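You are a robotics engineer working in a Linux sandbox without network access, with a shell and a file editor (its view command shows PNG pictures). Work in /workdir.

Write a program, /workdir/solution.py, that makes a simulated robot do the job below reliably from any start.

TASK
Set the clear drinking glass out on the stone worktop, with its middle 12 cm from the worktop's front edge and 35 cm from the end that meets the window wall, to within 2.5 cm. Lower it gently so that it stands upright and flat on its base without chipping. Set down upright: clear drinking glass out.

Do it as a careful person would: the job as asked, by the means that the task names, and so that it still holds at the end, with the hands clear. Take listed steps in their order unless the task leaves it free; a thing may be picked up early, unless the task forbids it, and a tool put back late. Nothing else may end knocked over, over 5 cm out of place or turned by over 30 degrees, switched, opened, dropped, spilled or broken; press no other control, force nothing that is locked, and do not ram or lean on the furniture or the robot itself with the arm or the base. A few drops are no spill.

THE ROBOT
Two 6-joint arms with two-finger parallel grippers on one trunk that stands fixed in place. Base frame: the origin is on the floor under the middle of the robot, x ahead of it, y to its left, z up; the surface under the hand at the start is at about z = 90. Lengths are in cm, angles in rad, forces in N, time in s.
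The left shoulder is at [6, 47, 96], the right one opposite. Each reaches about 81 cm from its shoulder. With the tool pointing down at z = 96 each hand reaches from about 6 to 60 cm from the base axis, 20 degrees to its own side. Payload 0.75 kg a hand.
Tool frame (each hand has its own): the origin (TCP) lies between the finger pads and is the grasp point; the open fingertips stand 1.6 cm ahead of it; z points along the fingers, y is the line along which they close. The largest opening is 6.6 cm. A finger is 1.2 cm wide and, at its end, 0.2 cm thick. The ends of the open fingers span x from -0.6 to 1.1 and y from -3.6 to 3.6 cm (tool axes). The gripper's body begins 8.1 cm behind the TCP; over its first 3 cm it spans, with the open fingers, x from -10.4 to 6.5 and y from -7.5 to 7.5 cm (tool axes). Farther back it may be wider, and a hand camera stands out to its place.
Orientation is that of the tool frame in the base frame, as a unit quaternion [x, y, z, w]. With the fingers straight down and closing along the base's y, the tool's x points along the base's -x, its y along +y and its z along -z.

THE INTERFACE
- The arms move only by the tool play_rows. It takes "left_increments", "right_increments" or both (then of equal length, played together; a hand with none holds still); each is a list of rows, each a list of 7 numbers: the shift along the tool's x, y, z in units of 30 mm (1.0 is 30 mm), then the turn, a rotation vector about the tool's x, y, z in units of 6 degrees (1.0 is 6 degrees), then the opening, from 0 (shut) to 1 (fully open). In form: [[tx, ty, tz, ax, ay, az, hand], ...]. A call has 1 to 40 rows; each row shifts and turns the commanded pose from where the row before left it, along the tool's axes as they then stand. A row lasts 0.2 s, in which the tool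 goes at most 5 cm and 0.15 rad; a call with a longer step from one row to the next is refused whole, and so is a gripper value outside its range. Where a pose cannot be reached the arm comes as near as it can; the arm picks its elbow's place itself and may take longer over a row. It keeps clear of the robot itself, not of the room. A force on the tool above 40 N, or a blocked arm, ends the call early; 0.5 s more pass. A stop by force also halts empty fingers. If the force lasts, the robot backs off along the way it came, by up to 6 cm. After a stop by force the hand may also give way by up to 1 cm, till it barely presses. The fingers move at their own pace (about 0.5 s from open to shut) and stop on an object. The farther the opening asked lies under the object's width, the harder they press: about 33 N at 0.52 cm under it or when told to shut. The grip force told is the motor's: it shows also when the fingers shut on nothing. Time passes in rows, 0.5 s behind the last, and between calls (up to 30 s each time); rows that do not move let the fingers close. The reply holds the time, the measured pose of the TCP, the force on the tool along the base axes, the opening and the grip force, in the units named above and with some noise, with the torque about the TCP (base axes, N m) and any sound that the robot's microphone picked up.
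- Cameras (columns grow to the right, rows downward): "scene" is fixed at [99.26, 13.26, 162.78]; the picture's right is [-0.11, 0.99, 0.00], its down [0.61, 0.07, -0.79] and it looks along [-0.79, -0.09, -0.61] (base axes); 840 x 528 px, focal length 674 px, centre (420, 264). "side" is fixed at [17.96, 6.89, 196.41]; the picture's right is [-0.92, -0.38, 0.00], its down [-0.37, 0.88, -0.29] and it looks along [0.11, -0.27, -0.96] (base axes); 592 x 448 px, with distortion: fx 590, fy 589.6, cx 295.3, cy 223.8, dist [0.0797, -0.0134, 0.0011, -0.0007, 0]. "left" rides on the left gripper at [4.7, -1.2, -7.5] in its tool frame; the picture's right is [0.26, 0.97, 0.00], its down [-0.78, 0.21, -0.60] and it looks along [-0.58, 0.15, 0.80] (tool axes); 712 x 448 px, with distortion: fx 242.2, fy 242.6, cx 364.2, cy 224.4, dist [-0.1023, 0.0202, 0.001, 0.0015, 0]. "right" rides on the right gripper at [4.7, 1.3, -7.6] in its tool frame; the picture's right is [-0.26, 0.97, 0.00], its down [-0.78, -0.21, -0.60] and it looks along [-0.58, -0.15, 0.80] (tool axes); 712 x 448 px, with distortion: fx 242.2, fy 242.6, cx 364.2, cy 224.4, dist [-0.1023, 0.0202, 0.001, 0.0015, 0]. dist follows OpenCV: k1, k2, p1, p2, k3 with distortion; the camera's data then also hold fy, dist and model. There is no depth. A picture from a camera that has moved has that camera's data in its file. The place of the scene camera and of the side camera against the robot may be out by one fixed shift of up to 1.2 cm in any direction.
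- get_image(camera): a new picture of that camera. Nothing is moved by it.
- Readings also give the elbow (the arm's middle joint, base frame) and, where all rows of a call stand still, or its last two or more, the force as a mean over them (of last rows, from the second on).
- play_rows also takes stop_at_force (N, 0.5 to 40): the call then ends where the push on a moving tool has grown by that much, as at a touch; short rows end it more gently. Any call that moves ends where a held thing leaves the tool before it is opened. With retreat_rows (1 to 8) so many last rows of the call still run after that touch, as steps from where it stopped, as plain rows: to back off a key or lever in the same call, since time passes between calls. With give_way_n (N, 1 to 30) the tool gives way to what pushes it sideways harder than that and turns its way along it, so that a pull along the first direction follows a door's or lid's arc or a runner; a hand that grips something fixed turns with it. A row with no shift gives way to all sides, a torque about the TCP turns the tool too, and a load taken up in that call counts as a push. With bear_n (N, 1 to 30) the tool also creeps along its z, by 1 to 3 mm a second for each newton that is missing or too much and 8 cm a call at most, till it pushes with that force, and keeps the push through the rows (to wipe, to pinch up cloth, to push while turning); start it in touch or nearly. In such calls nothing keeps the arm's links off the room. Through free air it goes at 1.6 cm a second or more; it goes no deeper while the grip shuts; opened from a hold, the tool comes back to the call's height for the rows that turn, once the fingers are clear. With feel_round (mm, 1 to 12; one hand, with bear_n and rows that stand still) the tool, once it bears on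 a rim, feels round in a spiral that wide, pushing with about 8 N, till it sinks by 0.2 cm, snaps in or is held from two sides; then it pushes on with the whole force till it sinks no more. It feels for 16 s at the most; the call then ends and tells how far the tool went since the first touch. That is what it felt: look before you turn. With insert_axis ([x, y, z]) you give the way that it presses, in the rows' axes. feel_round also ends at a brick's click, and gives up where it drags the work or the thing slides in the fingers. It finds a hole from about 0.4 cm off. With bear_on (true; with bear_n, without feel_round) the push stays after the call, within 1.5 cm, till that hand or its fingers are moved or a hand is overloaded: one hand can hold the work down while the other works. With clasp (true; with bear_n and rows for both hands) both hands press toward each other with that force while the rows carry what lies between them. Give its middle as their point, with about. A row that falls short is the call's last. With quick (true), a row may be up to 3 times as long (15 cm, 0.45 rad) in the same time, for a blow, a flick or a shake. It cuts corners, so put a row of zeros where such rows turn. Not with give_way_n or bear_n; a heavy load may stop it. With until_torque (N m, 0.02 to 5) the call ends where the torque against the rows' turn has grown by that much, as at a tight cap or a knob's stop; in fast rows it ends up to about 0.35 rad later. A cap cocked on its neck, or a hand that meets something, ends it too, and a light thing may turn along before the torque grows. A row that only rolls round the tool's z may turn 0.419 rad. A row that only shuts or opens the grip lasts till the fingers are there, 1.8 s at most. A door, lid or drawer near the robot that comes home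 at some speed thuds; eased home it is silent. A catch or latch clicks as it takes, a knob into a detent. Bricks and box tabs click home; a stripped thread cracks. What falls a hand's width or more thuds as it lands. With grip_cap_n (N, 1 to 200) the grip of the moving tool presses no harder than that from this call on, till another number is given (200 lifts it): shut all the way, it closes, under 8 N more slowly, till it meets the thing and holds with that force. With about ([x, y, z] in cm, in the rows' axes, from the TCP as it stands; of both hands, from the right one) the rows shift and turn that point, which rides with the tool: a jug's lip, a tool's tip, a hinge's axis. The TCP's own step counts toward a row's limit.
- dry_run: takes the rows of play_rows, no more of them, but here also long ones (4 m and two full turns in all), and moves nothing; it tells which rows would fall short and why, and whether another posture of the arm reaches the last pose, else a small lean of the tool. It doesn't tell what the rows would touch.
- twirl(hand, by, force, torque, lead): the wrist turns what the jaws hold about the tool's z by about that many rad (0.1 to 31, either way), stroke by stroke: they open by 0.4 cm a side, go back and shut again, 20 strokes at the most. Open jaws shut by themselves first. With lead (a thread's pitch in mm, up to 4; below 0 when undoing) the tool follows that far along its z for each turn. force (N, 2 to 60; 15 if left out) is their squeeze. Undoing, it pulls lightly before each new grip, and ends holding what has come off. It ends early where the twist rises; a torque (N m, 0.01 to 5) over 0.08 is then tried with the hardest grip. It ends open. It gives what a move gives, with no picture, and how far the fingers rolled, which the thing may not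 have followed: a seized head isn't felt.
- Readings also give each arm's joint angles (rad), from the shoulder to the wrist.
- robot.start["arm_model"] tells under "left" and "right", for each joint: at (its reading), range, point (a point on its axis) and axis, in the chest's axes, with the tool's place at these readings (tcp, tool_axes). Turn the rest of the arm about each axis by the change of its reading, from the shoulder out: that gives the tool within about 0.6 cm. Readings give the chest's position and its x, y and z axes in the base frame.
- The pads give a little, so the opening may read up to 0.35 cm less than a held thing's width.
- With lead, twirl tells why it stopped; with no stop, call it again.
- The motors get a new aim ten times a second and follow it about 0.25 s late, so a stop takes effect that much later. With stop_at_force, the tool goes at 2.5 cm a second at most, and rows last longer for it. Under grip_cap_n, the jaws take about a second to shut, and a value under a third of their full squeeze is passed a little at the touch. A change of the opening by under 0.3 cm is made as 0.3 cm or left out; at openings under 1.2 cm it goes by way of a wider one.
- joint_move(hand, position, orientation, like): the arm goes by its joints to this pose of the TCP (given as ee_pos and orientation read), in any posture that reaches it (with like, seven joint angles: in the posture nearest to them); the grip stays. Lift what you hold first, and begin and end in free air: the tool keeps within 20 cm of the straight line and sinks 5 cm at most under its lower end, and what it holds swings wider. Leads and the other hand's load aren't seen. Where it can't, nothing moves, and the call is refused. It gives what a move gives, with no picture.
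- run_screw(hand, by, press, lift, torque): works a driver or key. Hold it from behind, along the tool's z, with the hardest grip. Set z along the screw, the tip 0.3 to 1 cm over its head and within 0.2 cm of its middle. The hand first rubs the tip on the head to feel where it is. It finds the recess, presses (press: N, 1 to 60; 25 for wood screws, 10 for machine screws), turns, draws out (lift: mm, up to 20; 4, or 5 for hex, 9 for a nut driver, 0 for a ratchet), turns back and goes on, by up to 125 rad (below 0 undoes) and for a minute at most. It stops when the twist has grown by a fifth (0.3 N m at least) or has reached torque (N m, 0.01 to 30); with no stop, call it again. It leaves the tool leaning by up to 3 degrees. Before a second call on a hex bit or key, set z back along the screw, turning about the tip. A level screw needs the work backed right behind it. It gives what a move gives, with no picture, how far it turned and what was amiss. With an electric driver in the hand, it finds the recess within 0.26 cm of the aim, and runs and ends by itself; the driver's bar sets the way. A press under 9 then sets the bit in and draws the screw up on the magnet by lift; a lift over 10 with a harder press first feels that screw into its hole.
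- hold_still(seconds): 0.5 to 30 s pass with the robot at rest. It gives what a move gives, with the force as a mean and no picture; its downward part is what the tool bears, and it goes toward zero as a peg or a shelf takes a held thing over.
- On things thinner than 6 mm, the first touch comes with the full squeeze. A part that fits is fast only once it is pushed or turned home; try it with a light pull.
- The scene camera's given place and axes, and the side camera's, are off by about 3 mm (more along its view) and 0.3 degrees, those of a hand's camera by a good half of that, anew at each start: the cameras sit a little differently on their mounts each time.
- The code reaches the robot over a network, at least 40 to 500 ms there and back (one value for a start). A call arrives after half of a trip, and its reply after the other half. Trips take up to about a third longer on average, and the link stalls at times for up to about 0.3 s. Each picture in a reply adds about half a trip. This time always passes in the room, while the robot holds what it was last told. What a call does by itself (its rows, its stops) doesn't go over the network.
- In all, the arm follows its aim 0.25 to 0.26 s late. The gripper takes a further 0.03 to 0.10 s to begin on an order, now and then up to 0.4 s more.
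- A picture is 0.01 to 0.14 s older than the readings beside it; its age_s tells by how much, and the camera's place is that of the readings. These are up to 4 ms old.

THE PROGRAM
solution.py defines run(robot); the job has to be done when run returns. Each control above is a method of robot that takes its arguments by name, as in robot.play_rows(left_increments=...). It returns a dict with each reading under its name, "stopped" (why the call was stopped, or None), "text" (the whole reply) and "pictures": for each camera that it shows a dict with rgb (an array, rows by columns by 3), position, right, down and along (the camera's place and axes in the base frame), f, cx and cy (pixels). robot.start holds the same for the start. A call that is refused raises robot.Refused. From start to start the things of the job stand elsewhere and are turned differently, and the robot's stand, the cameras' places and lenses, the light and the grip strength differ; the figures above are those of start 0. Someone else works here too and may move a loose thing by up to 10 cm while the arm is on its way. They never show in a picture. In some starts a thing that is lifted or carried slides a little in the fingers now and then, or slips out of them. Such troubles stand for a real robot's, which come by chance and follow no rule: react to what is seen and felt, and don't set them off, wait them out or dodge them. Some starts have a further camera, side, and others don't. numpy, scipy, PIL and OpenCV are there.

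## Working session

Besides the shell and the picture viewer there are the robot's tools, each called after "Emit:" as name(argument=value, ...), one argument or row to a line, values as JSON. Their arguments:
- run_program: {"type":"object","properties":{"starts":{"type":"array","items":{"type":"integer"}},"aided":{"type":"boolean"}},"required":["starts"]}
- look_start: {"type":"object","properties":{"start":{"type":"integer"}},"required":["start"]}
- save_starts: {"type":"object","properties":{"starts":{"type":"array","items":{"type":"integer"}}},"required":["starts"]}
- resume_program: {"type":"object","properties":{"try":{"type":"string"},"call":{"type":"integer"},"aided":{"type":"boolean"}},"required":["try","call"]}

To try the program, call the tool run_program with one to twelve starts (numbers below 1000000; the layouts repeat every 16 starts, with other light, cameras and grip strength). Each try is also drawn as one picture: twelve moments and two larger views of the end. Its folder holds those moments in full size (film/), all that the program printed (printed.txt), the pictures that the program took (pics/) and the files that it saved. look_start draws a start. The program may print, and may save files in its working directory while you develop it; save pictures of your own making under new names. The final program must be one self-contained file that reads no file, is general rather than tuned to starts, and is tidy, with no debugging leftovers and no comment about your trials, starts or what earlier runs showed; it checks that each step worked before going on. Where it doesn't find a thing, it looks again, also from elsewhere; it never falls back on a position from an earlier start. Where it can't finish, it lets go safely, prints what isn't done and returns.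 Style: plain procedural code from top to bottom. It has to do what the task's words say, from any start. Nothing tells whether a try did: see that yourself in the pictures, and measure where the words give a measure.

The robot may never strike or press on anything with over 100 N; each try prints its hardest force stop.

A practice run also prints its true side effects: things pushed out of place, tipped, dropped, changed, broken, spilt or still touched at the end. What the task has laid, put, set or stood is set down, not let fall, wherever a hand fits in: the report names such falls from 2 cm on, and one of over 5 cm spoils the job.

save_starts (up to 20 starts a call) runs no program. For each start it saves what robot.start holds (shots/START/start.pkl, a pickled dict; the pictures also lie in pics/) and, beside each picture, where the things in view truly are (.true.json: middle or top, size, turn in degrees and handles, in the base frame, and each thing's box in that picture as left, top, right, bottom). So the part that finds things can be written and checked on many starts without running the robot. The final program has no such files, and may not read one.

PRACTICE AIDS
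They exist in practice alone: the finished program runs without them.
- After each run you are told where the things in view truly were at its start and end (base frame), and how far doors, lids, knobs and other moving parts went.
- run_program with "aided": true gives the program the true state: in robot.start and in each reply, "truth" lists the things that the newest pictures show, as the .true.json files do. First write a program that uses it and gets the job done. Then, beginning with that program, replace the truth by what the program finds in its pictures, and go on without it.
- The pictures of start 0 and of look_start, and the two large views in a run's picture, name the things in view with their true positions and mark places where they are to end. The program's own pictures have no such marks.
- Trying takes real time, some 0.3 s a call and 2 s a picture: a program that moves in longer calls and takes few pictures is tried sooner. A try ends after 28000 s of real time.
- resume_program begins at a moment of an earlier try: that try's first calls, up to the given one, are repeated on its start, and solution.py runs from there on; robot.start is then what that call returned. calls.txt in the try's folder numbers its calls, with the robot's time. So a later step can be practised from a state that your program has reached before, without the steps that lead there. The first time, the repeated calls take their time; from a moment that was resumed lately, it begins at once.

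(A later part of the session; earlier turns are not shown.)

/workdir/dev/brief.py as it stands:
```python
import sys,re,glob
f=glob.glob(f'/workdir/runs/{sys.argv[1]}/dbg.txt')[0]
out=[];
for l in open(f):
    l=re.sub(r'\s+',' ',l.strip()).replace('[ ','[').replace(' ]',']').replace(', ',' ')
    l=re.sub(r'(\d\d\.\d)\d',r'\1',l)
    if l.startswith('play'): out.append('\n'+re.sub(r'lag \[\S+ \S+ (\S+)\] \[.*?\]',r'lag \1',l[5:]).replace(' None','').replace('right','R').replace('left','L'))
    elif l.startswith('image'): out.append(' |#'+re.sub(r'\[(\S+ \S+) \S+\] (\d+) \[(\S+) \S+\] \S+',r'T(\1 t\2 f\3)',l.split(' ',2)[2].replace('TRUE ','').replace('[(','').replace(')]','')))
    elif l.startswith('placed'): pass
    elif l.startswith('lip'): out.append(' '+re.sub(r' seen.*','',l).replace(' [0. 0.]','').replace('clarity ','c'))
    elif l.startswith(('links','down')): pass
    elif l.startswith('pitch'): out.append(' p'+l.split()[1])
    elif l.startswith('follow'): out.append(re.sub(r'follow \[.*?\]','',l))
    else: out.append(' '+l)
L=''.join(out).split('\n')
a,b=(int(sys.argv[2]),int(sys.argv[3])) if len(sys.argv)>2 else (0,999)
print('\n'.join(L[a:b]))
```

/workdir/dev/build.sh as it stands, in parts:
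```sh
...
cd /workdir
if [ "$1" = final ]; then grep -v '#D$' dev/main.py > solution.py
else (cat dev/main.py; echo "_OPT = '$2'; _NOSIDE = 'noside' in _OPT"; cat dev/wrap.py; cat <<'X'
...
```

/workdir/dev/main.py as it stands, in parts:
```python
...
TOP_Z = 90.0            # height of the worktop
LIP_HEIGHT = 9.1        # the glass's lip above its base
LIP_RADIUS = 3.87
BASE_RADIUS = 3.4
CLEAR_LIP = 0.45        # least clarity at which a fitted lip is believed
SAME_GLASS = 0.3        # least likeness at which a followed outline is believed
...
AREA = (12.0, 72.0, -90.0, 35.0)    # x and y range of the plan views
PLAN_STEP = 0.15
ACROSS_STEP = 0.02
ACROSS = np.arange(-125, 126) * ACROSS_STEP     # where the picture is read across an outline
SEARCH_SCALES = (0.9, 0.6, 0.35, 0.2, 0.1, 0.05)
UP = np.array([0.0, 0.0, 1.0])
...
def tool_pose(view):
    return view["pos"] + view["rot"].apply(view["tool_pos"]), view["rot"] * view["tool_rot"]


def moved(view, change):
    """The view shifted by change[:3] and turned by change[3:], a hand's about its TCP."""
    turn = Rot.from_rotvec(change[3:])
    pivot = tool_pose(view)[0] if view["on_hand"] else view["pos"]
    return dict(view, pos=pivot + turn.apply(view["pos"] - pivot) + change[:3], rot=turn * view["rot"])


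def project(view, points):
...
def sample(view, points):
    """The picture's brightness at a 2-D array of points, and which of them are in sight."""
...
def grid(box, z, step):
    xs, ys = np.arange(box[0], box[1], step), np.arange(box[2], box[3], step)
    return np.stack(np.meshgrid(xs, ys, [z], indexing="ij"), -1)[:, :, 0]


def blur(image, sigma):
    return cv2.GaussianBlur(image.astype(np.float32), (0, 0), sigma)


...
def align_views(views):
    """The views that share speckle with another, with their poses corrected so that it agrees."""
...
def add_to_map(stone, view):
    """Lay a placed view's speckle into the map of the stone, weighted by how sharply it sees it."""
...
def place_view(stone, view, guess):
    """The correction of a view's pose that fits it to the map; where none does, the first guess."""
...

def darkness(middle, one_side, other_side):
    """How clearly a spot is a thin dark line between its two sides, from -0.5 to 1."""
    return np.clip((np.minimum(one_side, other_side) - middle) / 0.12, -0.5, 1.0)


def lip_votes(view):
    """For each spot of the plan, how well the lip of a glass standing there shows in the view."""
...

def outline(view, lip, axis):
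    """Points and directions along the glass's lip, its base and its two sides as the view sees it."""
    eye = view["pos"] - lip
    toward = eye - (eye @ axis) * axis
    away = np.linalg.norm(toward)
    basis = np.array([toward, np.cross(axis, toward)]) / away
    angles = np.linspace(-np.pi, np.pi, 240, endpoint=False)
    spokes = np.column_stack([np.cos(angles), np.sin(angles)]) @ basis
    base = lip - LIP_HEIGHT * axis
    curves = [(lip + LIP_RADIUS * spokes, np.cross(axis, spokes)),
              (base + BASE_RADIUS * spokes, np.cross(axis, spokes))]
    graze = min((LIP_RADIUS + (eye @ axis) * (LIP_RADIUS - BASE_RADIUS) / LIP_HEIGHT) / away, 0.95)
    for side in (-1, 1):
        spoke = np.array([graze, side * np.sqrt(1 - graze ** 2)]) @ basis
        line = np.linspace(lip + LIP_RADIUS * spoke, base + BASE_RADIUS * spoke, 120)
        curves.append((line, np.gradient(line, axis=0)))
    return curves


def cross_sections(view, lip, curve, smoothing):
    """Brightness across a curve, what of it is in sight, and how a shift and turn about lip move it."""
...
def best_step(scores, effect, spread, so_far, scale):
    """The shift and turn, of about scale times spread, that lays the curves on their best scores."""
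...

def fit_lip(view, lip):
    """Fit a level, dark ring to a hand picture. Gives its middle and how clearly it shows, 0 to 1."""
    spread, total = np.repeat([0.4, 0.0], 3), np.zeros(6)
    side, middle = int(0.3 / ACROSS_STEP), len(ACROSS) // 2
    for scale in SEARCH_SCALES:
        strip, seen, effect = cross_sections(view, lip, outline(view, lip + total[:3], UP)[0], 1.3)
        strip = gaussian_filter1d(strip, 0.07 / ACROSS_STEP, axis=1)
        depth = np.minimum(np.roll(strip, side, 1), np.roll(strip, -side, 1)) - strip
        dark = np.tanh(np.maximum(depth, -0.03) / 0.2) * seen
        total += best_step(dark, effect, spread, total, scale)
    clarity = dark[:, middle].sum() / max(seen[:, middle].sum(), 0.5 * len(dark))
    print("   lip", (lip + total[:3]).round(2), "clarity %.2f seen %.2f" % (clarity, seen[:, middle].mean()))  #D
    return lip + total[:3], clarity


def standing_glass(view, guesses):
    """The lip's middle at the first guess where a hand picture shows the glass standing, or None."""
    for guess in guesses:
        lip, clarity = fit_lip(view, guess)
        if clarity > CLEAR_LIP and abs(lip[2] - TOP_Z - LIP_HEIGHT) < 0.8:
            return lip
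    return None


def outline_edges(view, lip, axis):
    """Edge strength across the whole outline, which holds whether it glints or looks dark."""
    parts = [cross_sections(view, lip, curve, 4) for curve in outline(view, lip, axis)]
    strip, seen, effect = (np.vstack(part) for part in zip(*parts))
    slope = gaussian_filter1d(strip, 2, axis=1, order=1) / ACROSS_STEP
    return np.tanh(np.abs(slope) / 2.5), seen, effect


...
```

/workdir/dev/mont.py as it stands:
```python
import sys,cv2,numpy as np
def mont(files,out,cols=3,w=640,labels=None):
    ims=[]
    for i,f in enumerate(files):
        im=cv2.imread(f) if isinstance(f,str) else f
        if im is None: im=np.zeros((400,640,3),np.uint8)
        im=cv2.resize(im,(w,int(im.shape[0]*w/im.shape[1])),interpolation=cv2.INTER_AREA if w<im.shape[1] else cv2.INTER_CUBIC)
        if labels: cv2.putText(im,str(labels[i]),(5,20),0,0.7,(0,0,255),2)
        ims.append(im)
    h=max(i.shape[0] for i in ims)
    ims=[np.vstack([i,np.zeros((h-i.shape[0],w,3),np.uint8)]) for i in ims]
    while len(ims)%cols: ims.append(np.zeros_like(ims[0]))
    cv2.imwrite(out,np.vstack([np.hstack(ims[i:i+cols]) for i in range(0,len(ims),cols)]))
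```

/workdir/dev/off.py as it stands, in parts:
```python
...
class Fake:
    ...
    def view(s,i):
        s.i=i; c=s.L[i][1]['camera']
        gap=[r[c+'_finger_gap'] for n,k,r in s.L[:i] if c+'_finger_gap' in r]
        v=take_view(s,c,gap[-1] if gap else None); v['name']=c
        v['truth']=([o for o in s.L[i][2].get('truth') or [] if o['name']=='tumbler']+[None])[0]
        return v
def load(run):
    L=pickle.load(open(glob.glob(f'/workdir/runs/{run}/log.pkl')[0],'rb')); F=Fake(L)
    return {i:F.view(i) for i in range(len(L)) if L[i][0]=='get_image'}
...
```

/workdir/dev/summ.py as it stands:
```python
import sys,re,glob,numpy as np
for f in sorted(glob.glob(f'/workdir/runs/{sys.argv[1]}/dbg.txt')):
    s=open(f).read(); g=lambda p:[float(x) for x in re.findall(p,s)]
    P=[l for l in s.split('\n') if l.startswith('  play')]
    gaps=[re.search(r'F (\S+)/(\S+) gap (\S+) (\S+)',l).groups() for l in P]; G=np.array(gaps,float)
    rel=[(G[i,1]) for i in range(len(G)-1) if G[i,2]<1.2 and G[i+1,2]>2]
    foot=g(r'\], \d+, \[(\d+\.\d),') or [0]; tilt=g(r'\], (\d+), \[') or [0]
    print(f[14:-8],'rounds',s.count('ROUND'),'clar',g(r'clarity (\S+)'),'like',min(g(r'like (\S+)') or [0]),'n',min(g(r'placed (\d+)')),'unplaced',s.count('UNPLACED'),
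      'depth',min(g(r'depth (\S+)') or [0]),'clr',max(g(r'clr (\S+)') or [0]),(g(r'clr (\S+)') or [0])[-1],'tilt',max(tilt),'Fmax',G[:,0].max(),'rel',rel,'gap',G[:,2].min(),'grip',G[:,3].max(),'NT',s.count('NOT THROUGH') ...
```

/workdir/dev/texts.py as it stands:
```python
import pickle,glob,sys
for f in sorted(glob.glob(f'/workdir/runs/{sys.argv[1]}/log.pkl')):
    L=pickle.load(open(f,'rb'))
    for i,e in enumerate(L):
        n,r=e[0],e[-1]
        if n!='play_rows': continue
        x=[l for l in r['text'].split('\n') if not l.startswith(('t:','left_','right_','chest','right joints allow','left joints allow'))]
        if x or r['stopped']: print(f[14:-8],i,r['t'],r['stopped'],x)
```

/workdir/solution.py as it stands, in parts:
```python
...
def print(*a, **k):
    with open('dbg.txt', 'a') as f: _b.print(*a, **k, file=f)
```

```bash
cd /workdir && python3 dev/summ.py '013*' | sed 's/np.float64//g'; python3 dev/texts.py '013*'; python3 dev/brief.py 013_start12 7 22 | cut -c1-160;  python3 dev/brief.py 013_start6 9 30 | cut -c1-130
```

```text
013_start11 rounds 1 clar [0.54, 0.8, 0.89, 0.54] like 0.65 n 53.0 unplaced 0 depth 1.99 clr 1.91 -0.18 tilt 4.0 Fmax 30.0 rel [(8.0)] gap 0.37 grip 32.4 NT 0 edge ['0.52', '0.45'] Done , 0.3 cm
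013_start12 rounds 1 clar [0.4, 0.1, 0.03, 0.79, 0.7, 0.62, 0.37, 0.32, 0.34, 0.26, 0.21, 0.24, 0.21, 0.21, 0.58, 0.19] like 0.59 n 61.0 unplaced 0 depth 1.7 clr 1.69 0.05 tilt 5.0 Fmax 29.0 rel [(9.0)] gap 0.35 grip 33.3 NT 0 edge ['0.54', '0.53'] Not  as found
013_start15 rounds 2 clar [0.82, 0.82, 0.12, 0.7, 0.8, 0.85, 0.83] like 0.69 n 76.0 unplaced 0 depth 2.31 clr 2.05 0.0 tilt 4.0 Fmax 29.0 rel [(9.0)] gap 0.39 grip 24.5 NT 0 edge ['0.44', '0.52'] Done , 0.1 cm
013_start17 rounds 1 clar [0.75, 0.69, 0.79, 0.67] like 0.62 n 97.0 unplaced 0 depth 2.17 clr 1.72 -0.07 tilt 2.0 Fmax 28.0 rel [(8.0)] gap 0.3 grip 34.0 NT 0 edge ['0.53', '0.52'] Done , 0.3 cm
013_start19 rounds 1 clar [0.92, 0.84, 0.79, 0.59] like 0.6 n 55.0 unplaced 0 depth 2.23 clr 1.78 0.01 tilt 5.0 Fmax 32.0 rel [(11.0)] gap 0.43 grip 21.8 NT 0 edge ['0.52', '0.57'] Done , 0.1 cm
013_start25 rounds 1 clar [0.59, 0.82, 0.76, 0.72] like 0.44 n 75.0 unplaced 0 depth 1.51 clr 1.94 -0.06 tilt 1.0 Fmax 31.0 rel [(12.0)] gap 0.55 grip 33.6 NT 0 edge ['0.53', '0.54'] Done , 0.2 cm
013_start36 rounds 1 clar [0.67, 0.77, 0.74, 0.37, 0.41, 0.51] like 0.6 n 83.0 unplaced 0 depth 2.3 clr 1.8 0.01 tilt 4.0 Fmax 28.0 rel [(11.0)] gap 0.44 grip 33.5 NT 0 edge ['0.56', '0.52'] Done , 0.3 cm
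013_start6 rounds 2 clar [0.73, 0.78, 0.09, 0.7, 0.73, 0.7, 0.46] like 0.69 n 74.0 unplaced 0 depth 2.29 clr 1.73 0.03 tilt 4.0 Fmax 30.0 rel [(8.0)] gap 0.38 grip 33.8 NT 0 edge ['0.54', '0.41'] Done , 0.1 cm
R 20.6 [35.2 -0.31 96.7] lag -0.08 F 20/-4 gap 3.31 0.1 |#16 T(38.2 -2.5 t0 f90.0) missing [0.01 -0.03 0.58]
R 22.6 [35.3 -0.29 96.7] lag -0.03 F 15/-0 gap 0.43 32.5
R 23.9 [35.3 -0.27 96.8] lag -1.71 F 2/-1 gap 0.43 33.3
R 25.3 [35.3 -0.25 97.5] lag -2.65 F 23/-1 gap 0.43 32.9
R 26.7 [35.2 -0.25 98.6] lag -2.53 F 10/-10 gap 0.35 33.0 |#21 T(38.1 -2.2 t4 f90.5) [1.8 -3.5] like 0.59 depth 1.71 clr 0.57
R 28.7 [35.1 -0.34 99.5] lag -2.76 F 13/-8 gap 0.35 33.2 |#23 T(38.1 -2.2 t5 f91.3) [1.5 -4.5] like 0.87 depth 1.72 clr 1.44
R 32.4 [35.2 -10.9 99.4] lag -1.69 F 21/1 gap 0.35 32.6 |#25 T(38.0 -13.4 t1 f91.6) [-0.5 -0.7] like 0.77 depth 1.72 clr 1.68
R 36.0 [35.6 -21.5 99.3] lag -1.06 F 17/-1 gap 0.35 33.3 |#27 T(37.9 -24.4 t1 f91.6) [-0.2 -0.1] like 0.62 depth 1.70 clr 1.69
R 39.6 [36.4 -31.9 99.3] lag -0.73 F 16/1 gap 0.35 32.7 |#29 T(37.8 -35.3 t1 f91.6) [-0.7 -0.3] like 0.61 depth 1.74 clr 1.66 |#30 T(37.8 -35.3 t1 f91.6) [-0.7 
R 42.6 [36.4 -32.0 99.1] lag -0.09 F 7/2 gap 0.35 32.9 |#32 T(37.8 -35.4 t1 f91.4) [-0.7 -0.5] like 0.99 depth 1.74 clr 1.47
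R 45.0 [36.4 -32.1 98.8] lag 0.44 F 4/4 gap 0.35 32.7 |#34 T(37.7 -35.4 t1 f91.1) [-0.7 -0.5] like 0.98 depth 1.74 clr 1.18
R 47.8 [36.4 -32.0 97.9] lag 0.33 F 5/5 gap 0.35 32.7 |#36 T(37.8 -35.3 t1 f90.1) [-0.6 -0.6] like 0.96 depth 1.74 clr 0.25
R 49.7 [36.4 -32.0 97.7] lag 0.37 F 7/7 gap 0.35 33.1 |#38 T(37.7 -35.4 t1 f90.0) [-0.6 -0.5] like 0.98 depth 1.74 clr 0.06
R 51.8 [36.3 -32. 97.6] lag 0.49 F 9/9 gap 0.35 33.2 |#40 T(37.7 -35.3 t0 f90.0) [-0.4 -0.] like 0.96 depth 1.75 clr 0.05
R 54.8 [36.4 -32.0 97.6] lag 0.48 F 2/2 gap 3.28 0.0
R 21.6 [37.5 -0.8 103.3] lag 0.54 F 7/6 gap 3.29 0.1 |#18 T(40.6 -3.0 t0 f90.0) lip [40.4 -2.92 99.3] c0.70 p15.0
R 24.3 [37.5 -0.53 97.1] lag 0.35 F 5/3 gap 3.29 0.1 |#20 T(40.6 -3.0 t0 f90.0) missing [0.06 -0.14 0.25]
R 26.2 [37.6 -0.5 97.0] lag 0.31 F 6/4 gap 0.4 33.5
R 27.5 [37.5 -0.52 97.0] lag -1.38 F 4/-3 gap 0.4 32.9
R 28.9 [37.5 -0.56 97.5] lag -2.62 F 29/1 gap 0.38 33.2
R 30.4 [37.4 -0.6 98.4] lag -2.92 F 23/-2 gap 0.38 32.9 |#25 T(40.2 -3.0 t4 f91.0) [1.3 -3.8] like 0.69 depth 2.29 clr 1.04
R 33.5 [38.5 -9.43 98.7] lag -2.05 F 23/0 gap 0.38 33.8 |#27 T(41.0 -12.2 t1 f91.6) [-0.1 -0.5] like 0.76 depth 2.30 clr 1.73
R 36.8 [40.0 -18.0 98.7] lag -1.53 F 20/-2 gap 0.38 33.6 |#29 T(42.0 -21.2 t1 f91.6) [-0.6 -0.2] like 0.75 depth 2.29 clr 1.63
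R 39.9 [41.0 -26.7 98.6] lag -1.31 F 17/0 gap 0.38 33.0 |#31 T(42.5 -30.1 t0 f91.5) [-0.2 -0.2] like 0.72 depth 2.29 clr 1.54 |#32
R 42.9 [41.0 -26.8 98.2] lag -0.82 F 12/-0 gap 0.38 33.0 |#34 T(42.4 -30.2 t1 f91.1) [-0.3 -0.3] like 0.98 depth 2.29 clr 1.19
R 45.2 [41.0 -26.8 97.9] lag -0.37 F 7/2 gap 0.38 32.6 |#36 T(42.4 -30.2 t1 f90.7) [-0.7 -0.6] like 0.98 depth 2.30 clr 0.82
R 47.9 [40.9 -26.8 97.3] lag -0.14 F 7/2 gap 0.38 33.4 |#38 T(42.3 -30.2 t1 f90.1) [-0.8 -0.7] like 0.96 depth 2.30 clr 0.21
R 49.8 [41.0 -26.8 97.2] lag 0.03 F 5/3 gap 0.38 33.1 |#40 T(42.4 -30.2 t1 f90.1) [-1.1 -0.9] like 0.98 depth 2.30 clr 0.16
R 51.7 [41.0 -26.8 97.2] lag 0.18 F 4/3 gap 0.38 33.4 |#42 T(42.4 -30.2 t2 f90.0) [-1.2 -0.9] like 1.00 depth 2.30 clr 0.11
R 53.6 [41.0 -26.8 97.1] lag 0.29 F 8/7 gap 0.38 32.7 |#44 T(42.4 -30.2 t2 f89.9) [-1.3 -0.9] like 0.99 depth 2.31 clr 0.03
R 55.6 [41.0 -26.7 97.1] lag 0.45 F 9/8 gap 0.38 33.2 |#46 T(42.4 -30.1 t1 f90.0) [-1.2 -0.5] like 0.97 depth 2.32 clr 0.03
R 58.5 [41.0 -26.7 97.1] lag 0.45 F 1/0 gap 3.28 0.1
R 61.1 [39.9 -27.4 105.5] lag -0.93 F 9/0 gap 3.28 0.1
R 62.4 [39.6 -27.6 107.1] lag -0.81 F 14/3 gap 3.28 0.1
R 64.8 [35.8 -41.4 116.] lag -0. F 17/-12 gap 6.57 0.1 |#51 T(42.5 -30.1 t0 f90.0) cand [42.4 -30.] 0.28 lip [42.3 -30.0 99.3] c0.
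```

View /workdir/runs/013_start12/film.png

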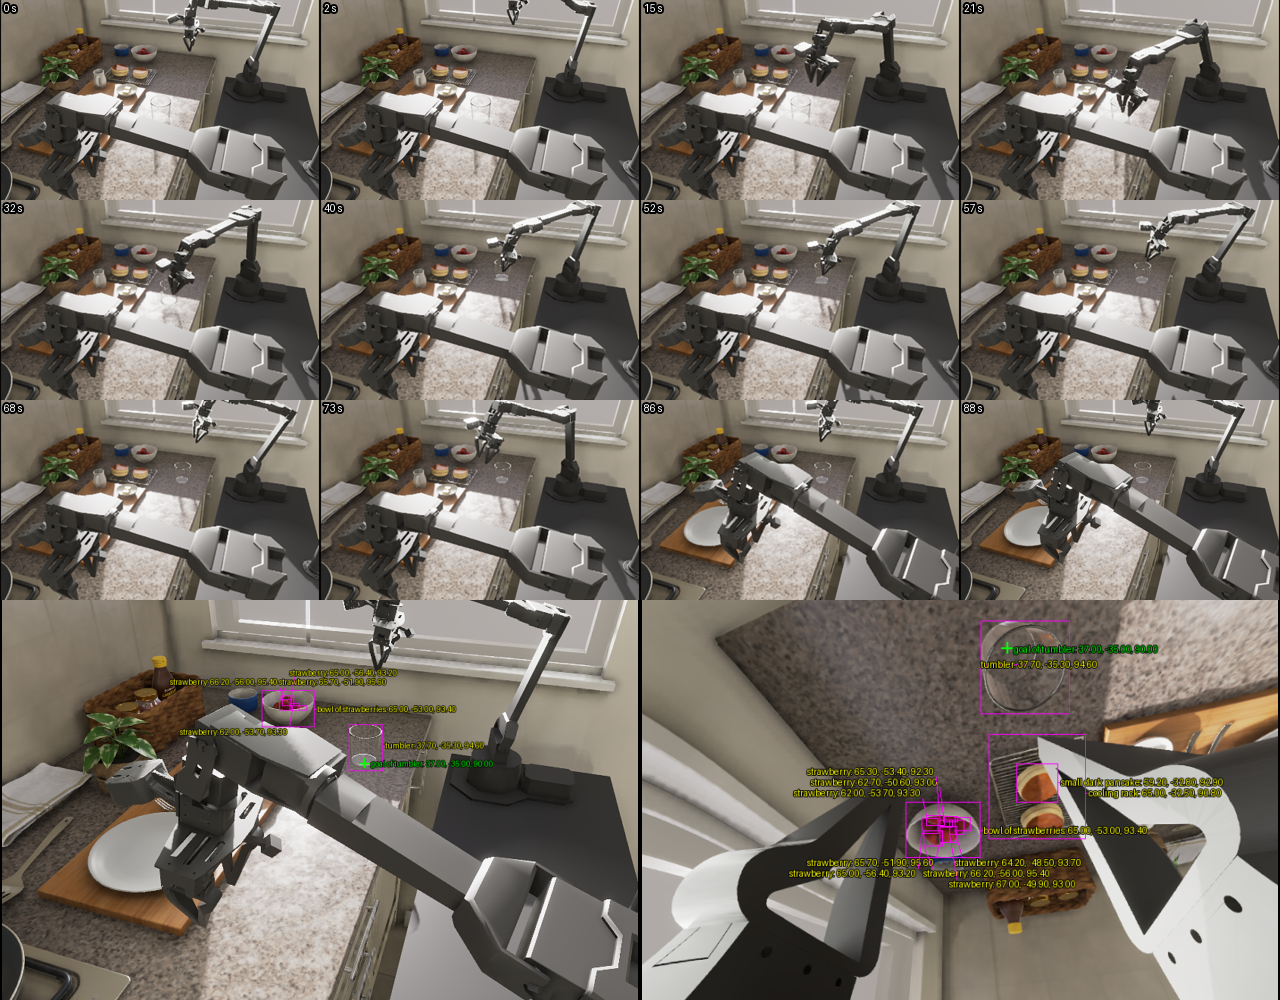

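```bash
cd /workdir && python3 dev/brief.py 013_start12 24 40 | cut -c1-260; cd dev; python3 - <<'E'
import pickle,cv2
from mont import mont
ims=[]
for run,ks in(('013_start12',(7,45,48)),('013_start36',(47,50,52))):
    L=pickle.load(open(f'../runs/{run}/log.pkl','rb'))
    for k in ks:
        if L[k][0]=='get_image': ims.append(cv2.resize(list(L[k][2]['pictures'].values())[0]['rgb'][:220,230:560,::-1].copy(),None,fx=1.5,fy=1.5,interpolation=cv2.INTER_CUBIC))
mont(ims,'m1.png',cols=3,w=495)
E
```

```text
R 61.0 [35.6 -41.2 116.1] lag 0.13 F 15/-11 gap 6.55 0.1 |#45 T(37.7 -35.3 t0 f90.0) cand [37.6 -35.1] 0.15 lip [37.5 -35.2 99.3] c0.37 |#46 T(37.7 -35.3 t0 f90.0) cand [55.6 -24.6] 0.2 cand [37.6 -35.1] 0.17 cand [53.4 -20.1] 0.11
R 64.5 [50.0 -27.1 114.2] lag 0.26 F 23/-13 gap 6.55 0.1 |#48 T(37.7 -35.3 t0 f90.0) cand [55.9 -31.6] 0.1 lip [56. -31.6 98.9] c0.32
R 67.5 [32.5 -36.7 113.9] lag -0.09 F 14/7 gap 6.55 0.1 |#50 T(37.7 -35.3 t0 f90.0) cand [37.6 -35.2] 0.13 lip [37.4 -35.2 99.4] c0.34
R 70.5 [47.9 -23.1 114.0] lag 0.08 F 22/-12 gap 6.55 0.0 |#52 T(37.7 -35.3 t0 f90.0) cand [55.9 -32.5] 0.1 cand [53.4 -28.3] 0.06 lip [55.5 -32.7 98.8] c0.26 lip [53.5 -28.3 99.0] c0.21
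R 73.0 [41.0 -13.8 112.7] lag -1.23 F 24/12 gap 6.55 0.0 |#54 T(37.7 -35.3 t0 f90.0) cand [54.1 -30.9] 0.08 cand [53.4 -27.] 0.07 cand [60.7 -28.6] 0.06 lip [54.1 -30.8 99.1] c0.24 lip [53.3 -27.1 99.1] c0.21 lip [61.2 -28.7 98.7] c0.21
R 76.3 [39.7 -36.4 113.7] lag -0.3 F 15/6 gap 6.55 0.0 |#56 T(37.7 -35.3 t0 f90.0) cand [37.6 -35.2] 0.11 cand [44.4 -38.7] 0.07 lip [37.9 -35.3 98.2] c0.58 lip [44.4 -38.7 99.0] c0.19
L 80.5 [40.0 10.5 113.8] lag -0.18 F 24/-13 gap 6.59 0.0 |#58 T(37.7 -35.3 t0 f90.0) 
L 83.2 [40.0 27.7 113.3] lag -0.69 F 17/9 gap 6.59 0.1 |#60 T(37.7 -35.3 t0 f90.0) 
L 85.9 [36.2 41.2 115.4] lag -0.52 F 6/-5 gap 6.59 0.2
R 87.7 [36.2 -41.3 115.2] lag -0.75 F 8/-7 gap 6.55 0.0 Not done: no upright glass was found on the worktop.
```

View /workdir/dev/m1.png

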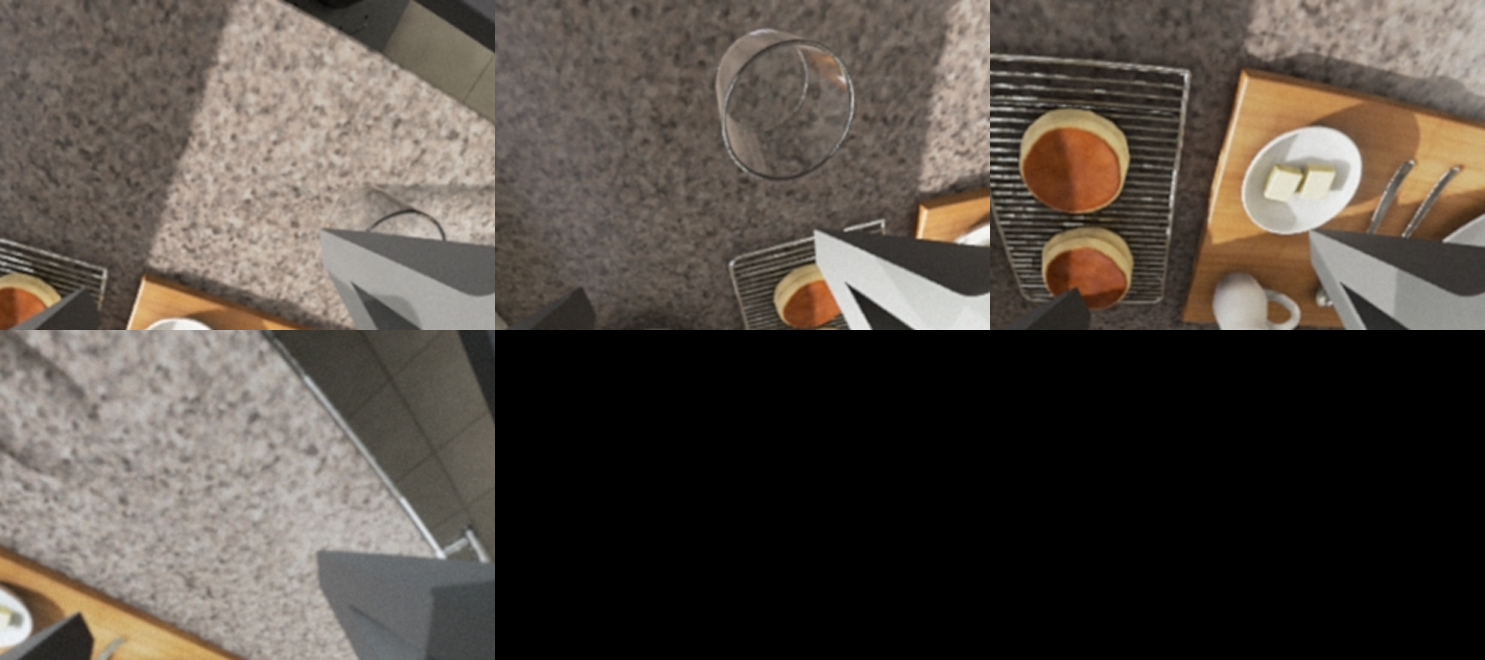

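```bash
cd /workdir/dev && cat > mkset.py <<'E'
from off import *
import sys
from multiprocessing import Pool
def one(run):
    f=f'/tmp/ds_{run}.pkl'
    if os.path.exists(f): return
    V=load(run); ks=list(V); n=[j for j,k in enumerate(ks) if V[k]['on_hand']][2]+1
    for k in ks: V[k]['id']=f'{run}#{k}'
    A=align_views([V[k] for k in ks[:n]]); stone={'sum':0,'weight':0}
    for a in A: add_to_map(stone,a)
    out=list(A);ch={}
    for k in ks[n:]:
        v=V[k]
        if v['on_hand'] and (v['gap']<2 or tool_pose(v)[0][2]<101): continue
        c=place_view(stone,v,ch.get(v['name'],np.zeros(6))); ch[v['name']]=c; out.append(moved(v,c))
    pickle.dump([v for v in out if v['truth'] and v['truth']['tilt']==0],open(f,'wb'))
runs=[os.path.basename(r) for r in sorted(glob.glob('/workdir/runs/'+sys.argv[1]))]
Pool(2).map(one,runs)
E
time python3 mkset.py '00[89]*'; time python3 mkset.py '01*'; python3 - <<'E'
import pickle,glob
D=[v for f in sorted(glob.glob('/tmp/ds_*.pkl')) for v in pickle.load(open(f,'rb'))]
print(len(D),sum(v['on_hand'] for v in D))
E
```

```text
250 206
real	0m16.878s
user	0m30.711s
sys	0m1.454s

real	0m39.752s
user	1m11.893s
sys	0m3.934s
```

```bash
cd /workdir/dev && cat > t7.py <<'E'
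from off import *
from multiprocessing import Pool
cv2.setNumThreads(1)
D=[v for f in sorted(glob.glob('/tmp/ds_*.pkl')) for v in pickle.load(open(f,'rb'))]
PTS=grid(AREA,TOP_Z+9.2,PLAN_STEP)
def shifted(im,d): return cv2.getRectSubPix(im,im.shape[::-1],(np.array(im.shape[::-1])-1)/2+d/PLAN_STEP)
def line(plan,d,c,br):
    a,b=shifted(plan,d),shifted(plan,-d)
    return np.tanh(np.maximum(np.maximum(np.minimum(a,b)-plan,br*(plan-np.maximum(a,b))),0)/c)
def votes(view,w,c,br,sm,tg):
    plan,seen=sample(view,PTS); plan,seen=blur(plan,0.5),seen.astype(np.float32); V=0
    N=36; dirs=[np.array([np.sin(a),np.cos(a)]) for a in np.arange(N)*np.pi/N]
    Ls=[line((plan+shifted(plan,sm*dirs[(i+N//2)%N])+shifted(plan,-sm*dirs[(i+N//2)%N]))/3 if sm else plan,w*d,c,br) for i,d in enumerate(dirs)]
    for i,d in enumerate(dirs):
        s=(Ls[i]-tg*Ls[(i+N//2)%N])*seen
        V=V+shifted(s,LIP_RADIUS*d)+shifted(s,-LIP_RADIUS*d)
    return V/(2*N)
CF=[None,(.3,.12,1,0,1),(.3,.12,1,.25,1),(.3,.06,1,.25,1),(.22,.08,1,.25,1),(.3,.12,0,.25,1),(.3,.12,.5,.25,1)]
def one(i):
    v=D[i]; t=np.r_[v['truth']['centre'][:2],99.2]; d=np.linalg.norm(PTS-t,axis=-1)
    vis=sample(v,outline(v,t,UP)[0][0][None])[1].mean(); o=[v['on_hand'],vis]
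    for c in CF:
        V=lip_votes(v) if c is None else votes(v,*c)
        o+=[V[d<1].max(),V[d>4].max()]
    return o
if __name__=='__main__':
    R=np.array(Pool(2).map(one,range(len(D)))); np.save('/tmp/R.npy',R)
    for name,m in(('hand',R[:,0]>0),('fixed',R[:,0]==0)):
        for j,c in enumerate(CF):
            k=m&(R[:,1]>.7); t,f=R[:,2+2*j],R[:,3+2*j]
            print(name,c,k.sum(),'true',np.percentile(t[k],[0,5,20,50]),'false',np.percentile(f[m],[50,95,100]),'wrong',(f>t)[k].sum())
E
time python3 t7.py
```

```text
hand None 142 true [0.22 0.43 0.55 0.65] false [0.14 0.23 0.3 ] wrong 0
hand (0.3, 0.12, 1, 0, 1) 142 true [0.23 0.29 0.33 0.39] false [0.19 0.27 0.33] wrong 1
hand (0.3, 0.12, 1, 0.25, 1) 142 true [0.3  0.4  0.46 0.52] false [0.2  0.29 0.35] wrong 0
hand (0.3, 0.06, 1, 0.25, 1) 142 true [0.31 0.41 0.46 0.52] false [0.24 0.37 0.45] wrong 1
hand (0.22, 0.08, 1, 0.25, 1) 142 true [0.22 0.34 0.39 0.44] false [0.17 0.26 0.31] wrong 1
hand (0.3, 0.12, 0, 0.25, 1) 142 true [0.3  0.41 0.49 0.57] false [0.16 0.21 0.29] wrong 0
hand (0.3, 0.12, 0.5, 0.25, 1) 142 true [0.3  0.4  0.47 0.55] false [0.18 0.25 0.31] wrong 0
fixed None 44 true [0.15 0.18 0.5  0.78] false [0.18 0.31 0.34] wrong 1
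fixed (0.3, 0.12, 1, 0, 1) 44 true [0.24 0.29 0.32 0.38] false [0.25 0.33 0.41] wrong 1
fixed (0.3, 0.12, 1, 0.25, 1) 44 true [0.32 0.39 0.46 0.55] false [0.27 0.33 0.43] wrong 0
fixed (0.3, 0.06, 1, 0.25, 1) 44 true [0.37 0.38 0.42 0.51] false [0.3  0.38 0.42] wrong 0
fixed (0.22, 0.08, 1, 0.25, 1) 44 true [0.27 0.29 0.34 0.41] false [0.23 0.28 0.38] wrong 0
fixed (0.3, 0.12, 0, 0.25, 1) 44 true [0.17 0.3  0.44 0.6 ] false [0.2  0.28 0.31] wrong 1
fixed (0.3, 0.12, 0.5, 0.25, 1) 44 true [0.33 0.4  0.48 0.58] false [0.24 0.33 0.36] wrong 0
real	1m27.354s
user	2m24.395s
sys	0m24.411s
```

```bash
cd /workdir/dev && cat > t8.py <<'E'
from t7 import *
def fit(view,lip,sm,w,c,br,R,zs):
    main.LIP_RADIUS=R
    spread,total=np.array([.4,.4,zs,0,0,0]),np.zeros(6); side,mid=int(w/ACROSS_STEP),len(ACROSS)//2
    for scale in SEARCH_SCALES:
        strip,seen,effect=cross_sections(view,lip,outline(view,lip+total[:3],UP)[0],sm)
        strip=gaussian_filter1d(strip,0.05/ACROSS_STEP,axis=1); a,b=np.roll(strip,side,1),np.roll(strip,-side,1)
        s=np.tanh(np.maximum(np.maximum(np.minimum(a,b)-strip,br*(strip-np.maximum(a,b))),0)/c)*seen
        total+=best_step(s,effect,spread,total,scale)
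    n=max(seen[:,mid].sum(),0.5*len(s)); off=(np.abs(ACROSS)>.45)&(np.abs(ACROSS)<1.2)
    m=maximum_filter1d(s,7,axis=1)
    return np.r_[lip+total[:3],s[:,mid].sum()/n,(s[:,mid]-s[:,off].mean(1)).sum()/n,(m[:,mid]-m[:,off].mean(1)).sum()/n]
CF=[(1.3,.3,.2,0,3.87,.15),(1.3,.3,.12,.5,3.87,.15),(3,.3,.12,.5,3.87,.15),(6,.3,.12,.5,3.87,.15),(3,.3,.12,1,3.87,.15),(3,.22,.12,.5,3.87,.15),(3,.3,.12,.5,3.9,.15)]
def one(i):
    v=D[i]; t=np.r_[v['truth']['centre'][:2],99.2]
    vis=sample(v,outline(v,t,UP)[0][0][None])[1].mean()
    V=votes(v,.3,.12,.5,.25,1); V[np.linalg.norm(PTS-t,axis=-1)<4]=0; f=PTS[np.unravel_index(V.argmax(),V.shape)]
    return [[np.r_[fit(v,p,*c)-np.r_[t,0,0,0],vis,i] for p in (t+[.3,-.3,0],f)] for c in CF]
if __name__=='__main__':
    R=np.array(Pool(2).map(one,[i for i in range(len(D)) if D[i]['on_hand']])); np.save('/tmp/R8.npy',R)
    k=R[:,0,0,6]>.6
    for j,c in enumerate(CF):
        print(c,'err',R[k,j,0,:3].mean(0),R[k,j,0,:3].std(0),np.abs(R[k,j,0,:3]).max(0))
        print('   ',*[(np.percentile(R[k,j,0,m],[0,3,20]).round(2).tolist(),np.percentile(R[:,j,1,m],[90,98,100]).round(2).tolist()) for m in(3,4,5)])
E
time python3 t8.py
```

```text
(1.3, 0.3, 0.2, 0, 3.87, 0.15) err [-0.15 -0.04  0.07] [0.15 0.18 0.08] [0.51 0.46 0.31]
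    ([0.42, 0.5, 0.69], [0.33, 0.42, 0.48]) ([0.36, 0.45, 0.64], [0.26, 0.42, 0.46]) ([0.38, 0.45, 0.64], [0.28, 0.46, 0.52])
(1.3, 0.3, 0.12, 0.5, 3.87, 0.15) err [-0.14 -0.04  0.06] [0.14 0.18 0.11] [0.52 0.44 0.47]
    ([0.55, 0.64, 0.77], [0.49, 0.54, 0.59]) ([0.44, 0.51, 0.64], [0.33, 0.46, 0.48]) ([0.43, 0.5, 0.6], [0.33, 0.48, 0.51])
(3, 0.3, 0.12, 0.5, 3.87, 0.15) err [-0.14 -0.04  0.06] [0.14 0.17 0.09] [0.51 0.44 0.33]
    ([0.56, 0.65, 0.78], [0.46, 0.53, 0.56]) ([0.47, 0.54, 0.68], [0.34, 0.48, 0.5]) ([0.46, 0.54, 0.66], [0.36, 0.49, 0.55])
(6, 0.3, 0.12, 0.5, 3.87, 0.15) err [-0.13 -0.03  0.06] [0.14 0.17 0.09] [0.48 0.46 0.29]
    ([0.56, 0.67, 0.8], [0.46, 0.54, 0.57]) ([0.49, 0.59, 0.72], [0.38, 0.49, 0.51]) ([0.49, 0.59, 0.71], [0.4, 0.51, 0.59])
(3, 0.3, 0.12, 1, 3.87, 0.15) err [-0.14 -0.04  0.06] [0.14 0.18 0.1 ] [0.51 0.45 0.33]
    ([0.59, 0.67, 0.79], [0.49, 0.57, 0.71]) ([0.48, 0.54, 0.66], [0.38, 0.47, 0.53]) ([0.47, 0.52, 0.62], [0.39, 0.47, 0.52])
(3, 0.22, 0.12, 0.5, 3.87, 0.15) err [-0.18 -0.06  0.08] [0.15 0.18 0.11] [0.52 0.57 0.42]
    ([0.53, 0.64, 0.74], [0.42, 0.47, 0.53]) ([0.47, 0.57, 0.67], [0.27, 0.42, 0.43]) ([0.52, 0.59, 0.69], [0.3, 0.43, 0.49])
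(3, 0.3, 0.12, 0.5, 3.9, 0.15) err [-0.11 -0.02  0.  ] [0.14 0.18 0.09] [0.46 0.46 0.31]
    ([0.57, 0.64, 0.78], [0.46, 0.52, 0.55]) ([0.48, 0.53, 0.68], [0.34, 0.47, 0.48]) ([0.46, 0.54, 0.66], [0.36, 0.48, 0.53])
real	4m23.022s
user	8m34.996s
sys	0m5.650s
```

```bash
cd /workdir/dev && cat > t9.py <<'E'
from t7 import *
from mont import mont
R=np.load('/tmp/R8.npy'); j=5; ims=[];lab=[]
k=R[:,0,0,6]>.6
for w,rows in((1,R[np.argsort(-R[:,j,1,5])[:6]]),(0,R[k][np.argsort(R[k][:,j,0,5])[:6]])):
    for r in rows:
        v=D[int(r[j,w,7])]; p=r[j,w,:3]+np.r_[v['truth']['centre'][:2],99.2]
        P=grid((p[0]-6,p[0]+6,p[1]-6,p[1]+6),p[2],0.05)[:240,:240]; im=cv2.remap(v['rgb'][...,::-1],project(v,P).astype(np.float32),None,cv2.INTER_CUBIC).copy()
        for a in np.arange(0,6.28,.5): cv2.circle(im,(int(120+77.4*np.cos(a)),int(120+77.4*np.sin(a))),1,(0,255,0),-1)
        ims.append(im); lab.append('%.2f'%r[j,w,5]); print(v['id'],p,tool_pose(v)[0])
mont(ims,'m1.png',cols=6,w=240,labels=lab)
E
python3 t9.py
```

```text
009_start5#8 [ 24.13 -16.91  99.18] [ 36.61 -20.07 118.44]
010_start13#7 [ 24.51 -17.4   99.16] [ 36.92 -20.09 118.5 ]
013_start11#7 [ 24.41 -17.33  99.2 ] [ 36.85 -20.16 118.38]
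011_start1#8 [ 23.92 -16.58  99.2 ] [ 36.6  -19.8  118.46]
012_start4#8 [ 24.75 -16.85  99.18] [ 37.39 -19.97 117.8 ]
013_start17#7 [ 24.3  -16.86  99.16] [ 36.98 -20.13 117.85]
013_start36#42 [ 42.2  -30.01  99.27] [ 35.81 -41.52 115.96]
010_start21#10 [49.17 -4.63 99.26] [ 44.14  -4.31 107.45]
010_start13#10 [46.2  -1.19 99.17] [ 41.11  -1.12 108.14]
009_start7#16 [45.79  1.79 99.43] [ 39.83  -4.07 107.44]
013_start6#51 [ 42.35 -30.02  99.32] [ 35.78 -41.61 116.06]
013_start12#45 [ 37.65 -35.29  98.98] [ 35.71 -41.33 116.21]
```

View /workdir/dev/m1.png

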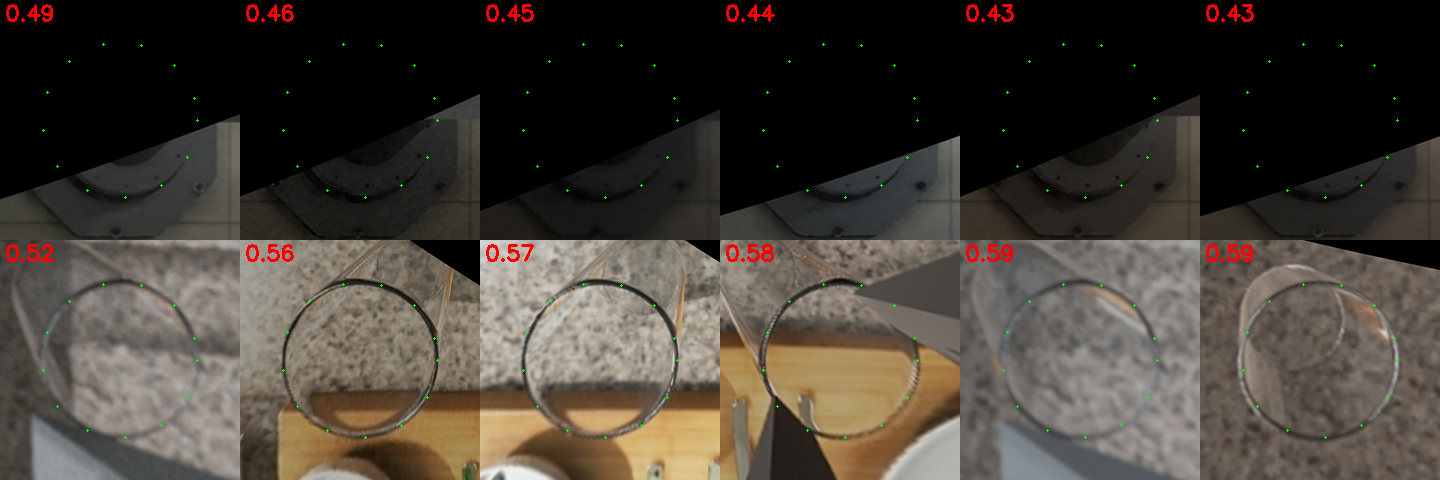

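```bash
cd /workdir && python3 - <<'E'
s=open('dev/main.py').read()
def rep(a,b):
    global s
    assert s.count(a)==1,(s.count(a),a)
    s=s.replace(a,b)
rep('CLEAR_LIP = 0.45 ','CLEAR_LIP = 0.42 ')
rep('LIP_HEIGHT = 9.1 ','LIP_HEIGHT = 9.2 ')
rep('LIP_RADIUS = 3.87','LIP_RADIUS = 3.9')
a=s.index('def darkness('); b=s.index('def outline(')
s=s[:a]+'''def thin_line(middle, one_side, other_side):
    """How clearly a spot is a thin line between its two sides, dark or glinting, from 0 to 1."""
    dark, glint = np.minimum(one_side, other_side) - middle, middle - np.maximum(one_side, other_side)
    return np.tanh(np.maximum(np.maximum(dark, glint / 2), 0) / 0.12)


def shifted(plan, offset):
    """A plan's values at an offset (x, y) from each of its spots."""
    size = plan.shape[::-1]
    return cv2.getRectSubPix(plan, size, (np.array(size) - 1) / 2 + offset[::-1] / PLAN_STEP)


def lip_votes(view):
    """For each spot of the plan, how well the lip of a glass standing there shows in the view."""
    plan, seen = sample(view, grid(AREA, TOP_Z + LIP_HEIGHT, PLAN_STEP))
    plan = blur(plan, 0.5)
    normals = [np.array([np.cos(angle), np.sin(angle)]) for angle in np.radians(np.arange(0, 180, 5))]
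    lines = []
    for normal in normals:
        along = 0.25 * normal[::-1] * [1, -1]
        even = (plan + shifted(plan, along) + shifted(plan, -along)) / 3
        lines.append(seen * thin_line(even, shifted(even, 0.3 * normal), shifted(even, -0.3 * normal)))
    # Lines that run round a spot vote for it, lines that cross the ring against it.
    return np.mean([shifted(lines[k] - lines[k - len(lines) // 2], side * LIP_RADIUS * normal)
                    for k, normal in enumerate(normals) for side in (-1, 1)], axis=0)


def glass_candidates(views):
    """The likeliest middles of the lip of a standing glass, best first."""
    votes = sum(blur(cv2.dilate(np.maximum(lip_votes(v) - 0.15, 0), np.ones((3, 3))), 1) for v in views)
    points = grid(AREA, TOP_Z + LIP_HEIGHT, PLAN_STEP)
    found = []
    while len(found) < 3 and votes.max() > 0.04:
        found.append(points[np.unravel_index(votes.argmax(), votes.shape)])
        print("   cand", found[-1][:2].round(2), votes.max().round(2), end="")  #D
        votes[np.linalg.norm(points - found[-1], axis=-1) < LIP_RADIUS] = 0
    print()  #D
    return found


'''+s[b:]
a=s.index('def fit_lip('); b=s.index('def outline_edges(')
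s=s[:a]+'''def fit_lip(view, lip):
    """Fit a level ring to a hand picture. Gives its middle and how clearly it stands out, up to 1."""
    spread, total = np.array([0.4, 0.4, 0.15, 0, 0, 0]), np.zeros(6)
    side, middle = round(0.22 / ACROSS_STEP), len(ACROSS) // 2
    for scale in SEARCH_SCALES:
        strip, seen, effect = cross_sections(view, lip, outline(view, lip + total[:3], UP)[0], 4)
        strip = gaussian_filter1d(strip, 0.05 / ACROSS_STEP, axis=1)
        line = seen * thin_line(strip, np.roll(strip, side, 1), np.roll(strip, -side, 1))
        total += best_step(line, effect, spread, total, scale)
    line = maximum_filter1d(line, 7, axis=1)
    beside = line[:, np.abs(np.abs(ACROSS) - 0.8) < 0.35].mean(1)
    clarity = (line[:, middle] - beside).sum() / max(seen[:, middle].sum(), 0.75 * len(line))
    print("   lip", (lip + total[:3]).round(2), "clarity %.2f seen %.2f" % (clarity, seen[:, middle].mean()))  #D
    return lip + total[:3], clarity


def standing_glass(view, guesses):
    """The lip's middle at the first guess where a hand picture shows the glass standing, or None."""
    for guess in guesses:
        lip, clarity = fit_lip(view, guess)
        if clarity > CLEAR_LIP and abs(lip[2] - TOP_Z - LIP_HEIGHT) < 0.8:
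            return lip
    return None


'''+s[b:]
open('dev/main.py','w').write(s)
E
cd dev; cat > t10.py <<'E'
from off import *
from multiprocessing import Pool
cv2.setNumThreads(1)
D=[v for f in sorted(glob.glob('/tmp/ds_*.pkl')) for v in pickle.load(open(f,'rb')) if v['on_hand']]
def one(i):
    v=D[i]; t=np.r_[v['truth']['centre'][:2],99.2]; tp=fp=0; fl=t
    vis=sample(v,outline(v,t,UP)[0][0][None])[1].mean()
    for c in glass_candidates([v]):
        l,cl=fit_lip(v,c)
        if np.linalg.norm(l-t)<.9: tp=cl
        elif cl>fp: fp,fl=cl,l
    return vis,tp,fp,fl[0],fl[1],tool_pose(v)[0][2]
R=np.array(Pool(2).map(one,range(len(D))))
k=np.where(R[:,0]>.6)[0]
for i in k[np.argsort(R[k,1])[:5]]: print('T',D[i]['id'],R[i])
for i in np.argsort(-R[:,2])[:5]: print('F',D[i]['id'],R[i])
print('low hover',np.sort(R[(R[:,5]<104.5),1])[:12])
E
time python3 t10.py
```

```text
T 013_start36#42 [  0.91   0.53   0.    42.6  -30.   115.96]
T 013_start6#11 [  0.65   0.56   0.    40.6   -3.   103.37]
T 010_start13#10 [  1.     0.59   0.    46.3   -1.   108.14]
T 012_start4#15 [  0.62   0.59   0.13  52.73 -21.29 107.17]
T 013_start12#45 [  1.     0.6    0.15  51.04 -37.31 116.21]
F 009_start7#7 [  0.52   0.62   0.53  55.55 -28.23 118.45]
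F 010_start14#53 [  0.9    0.78   0.36  54.29  -8.56 108.73]
F 011_start2#6 [  0.31   0.39   0.34  55.35 -28.76 118.14]
F 011_start17#17 [  0.94   0.75   0.34  56.77  -9.7  108.65]
F 009_start7#16 [  0.76   0.63   0.34  51.68  -9.45 107.44]
low hover [0.   0.   0.27 0.4  0.42 0.56 0.67 0.67 0.68 0.68 0.69 0.69]
real	0m50.196s
user	1m25.434s
sys	0m12.576s
```

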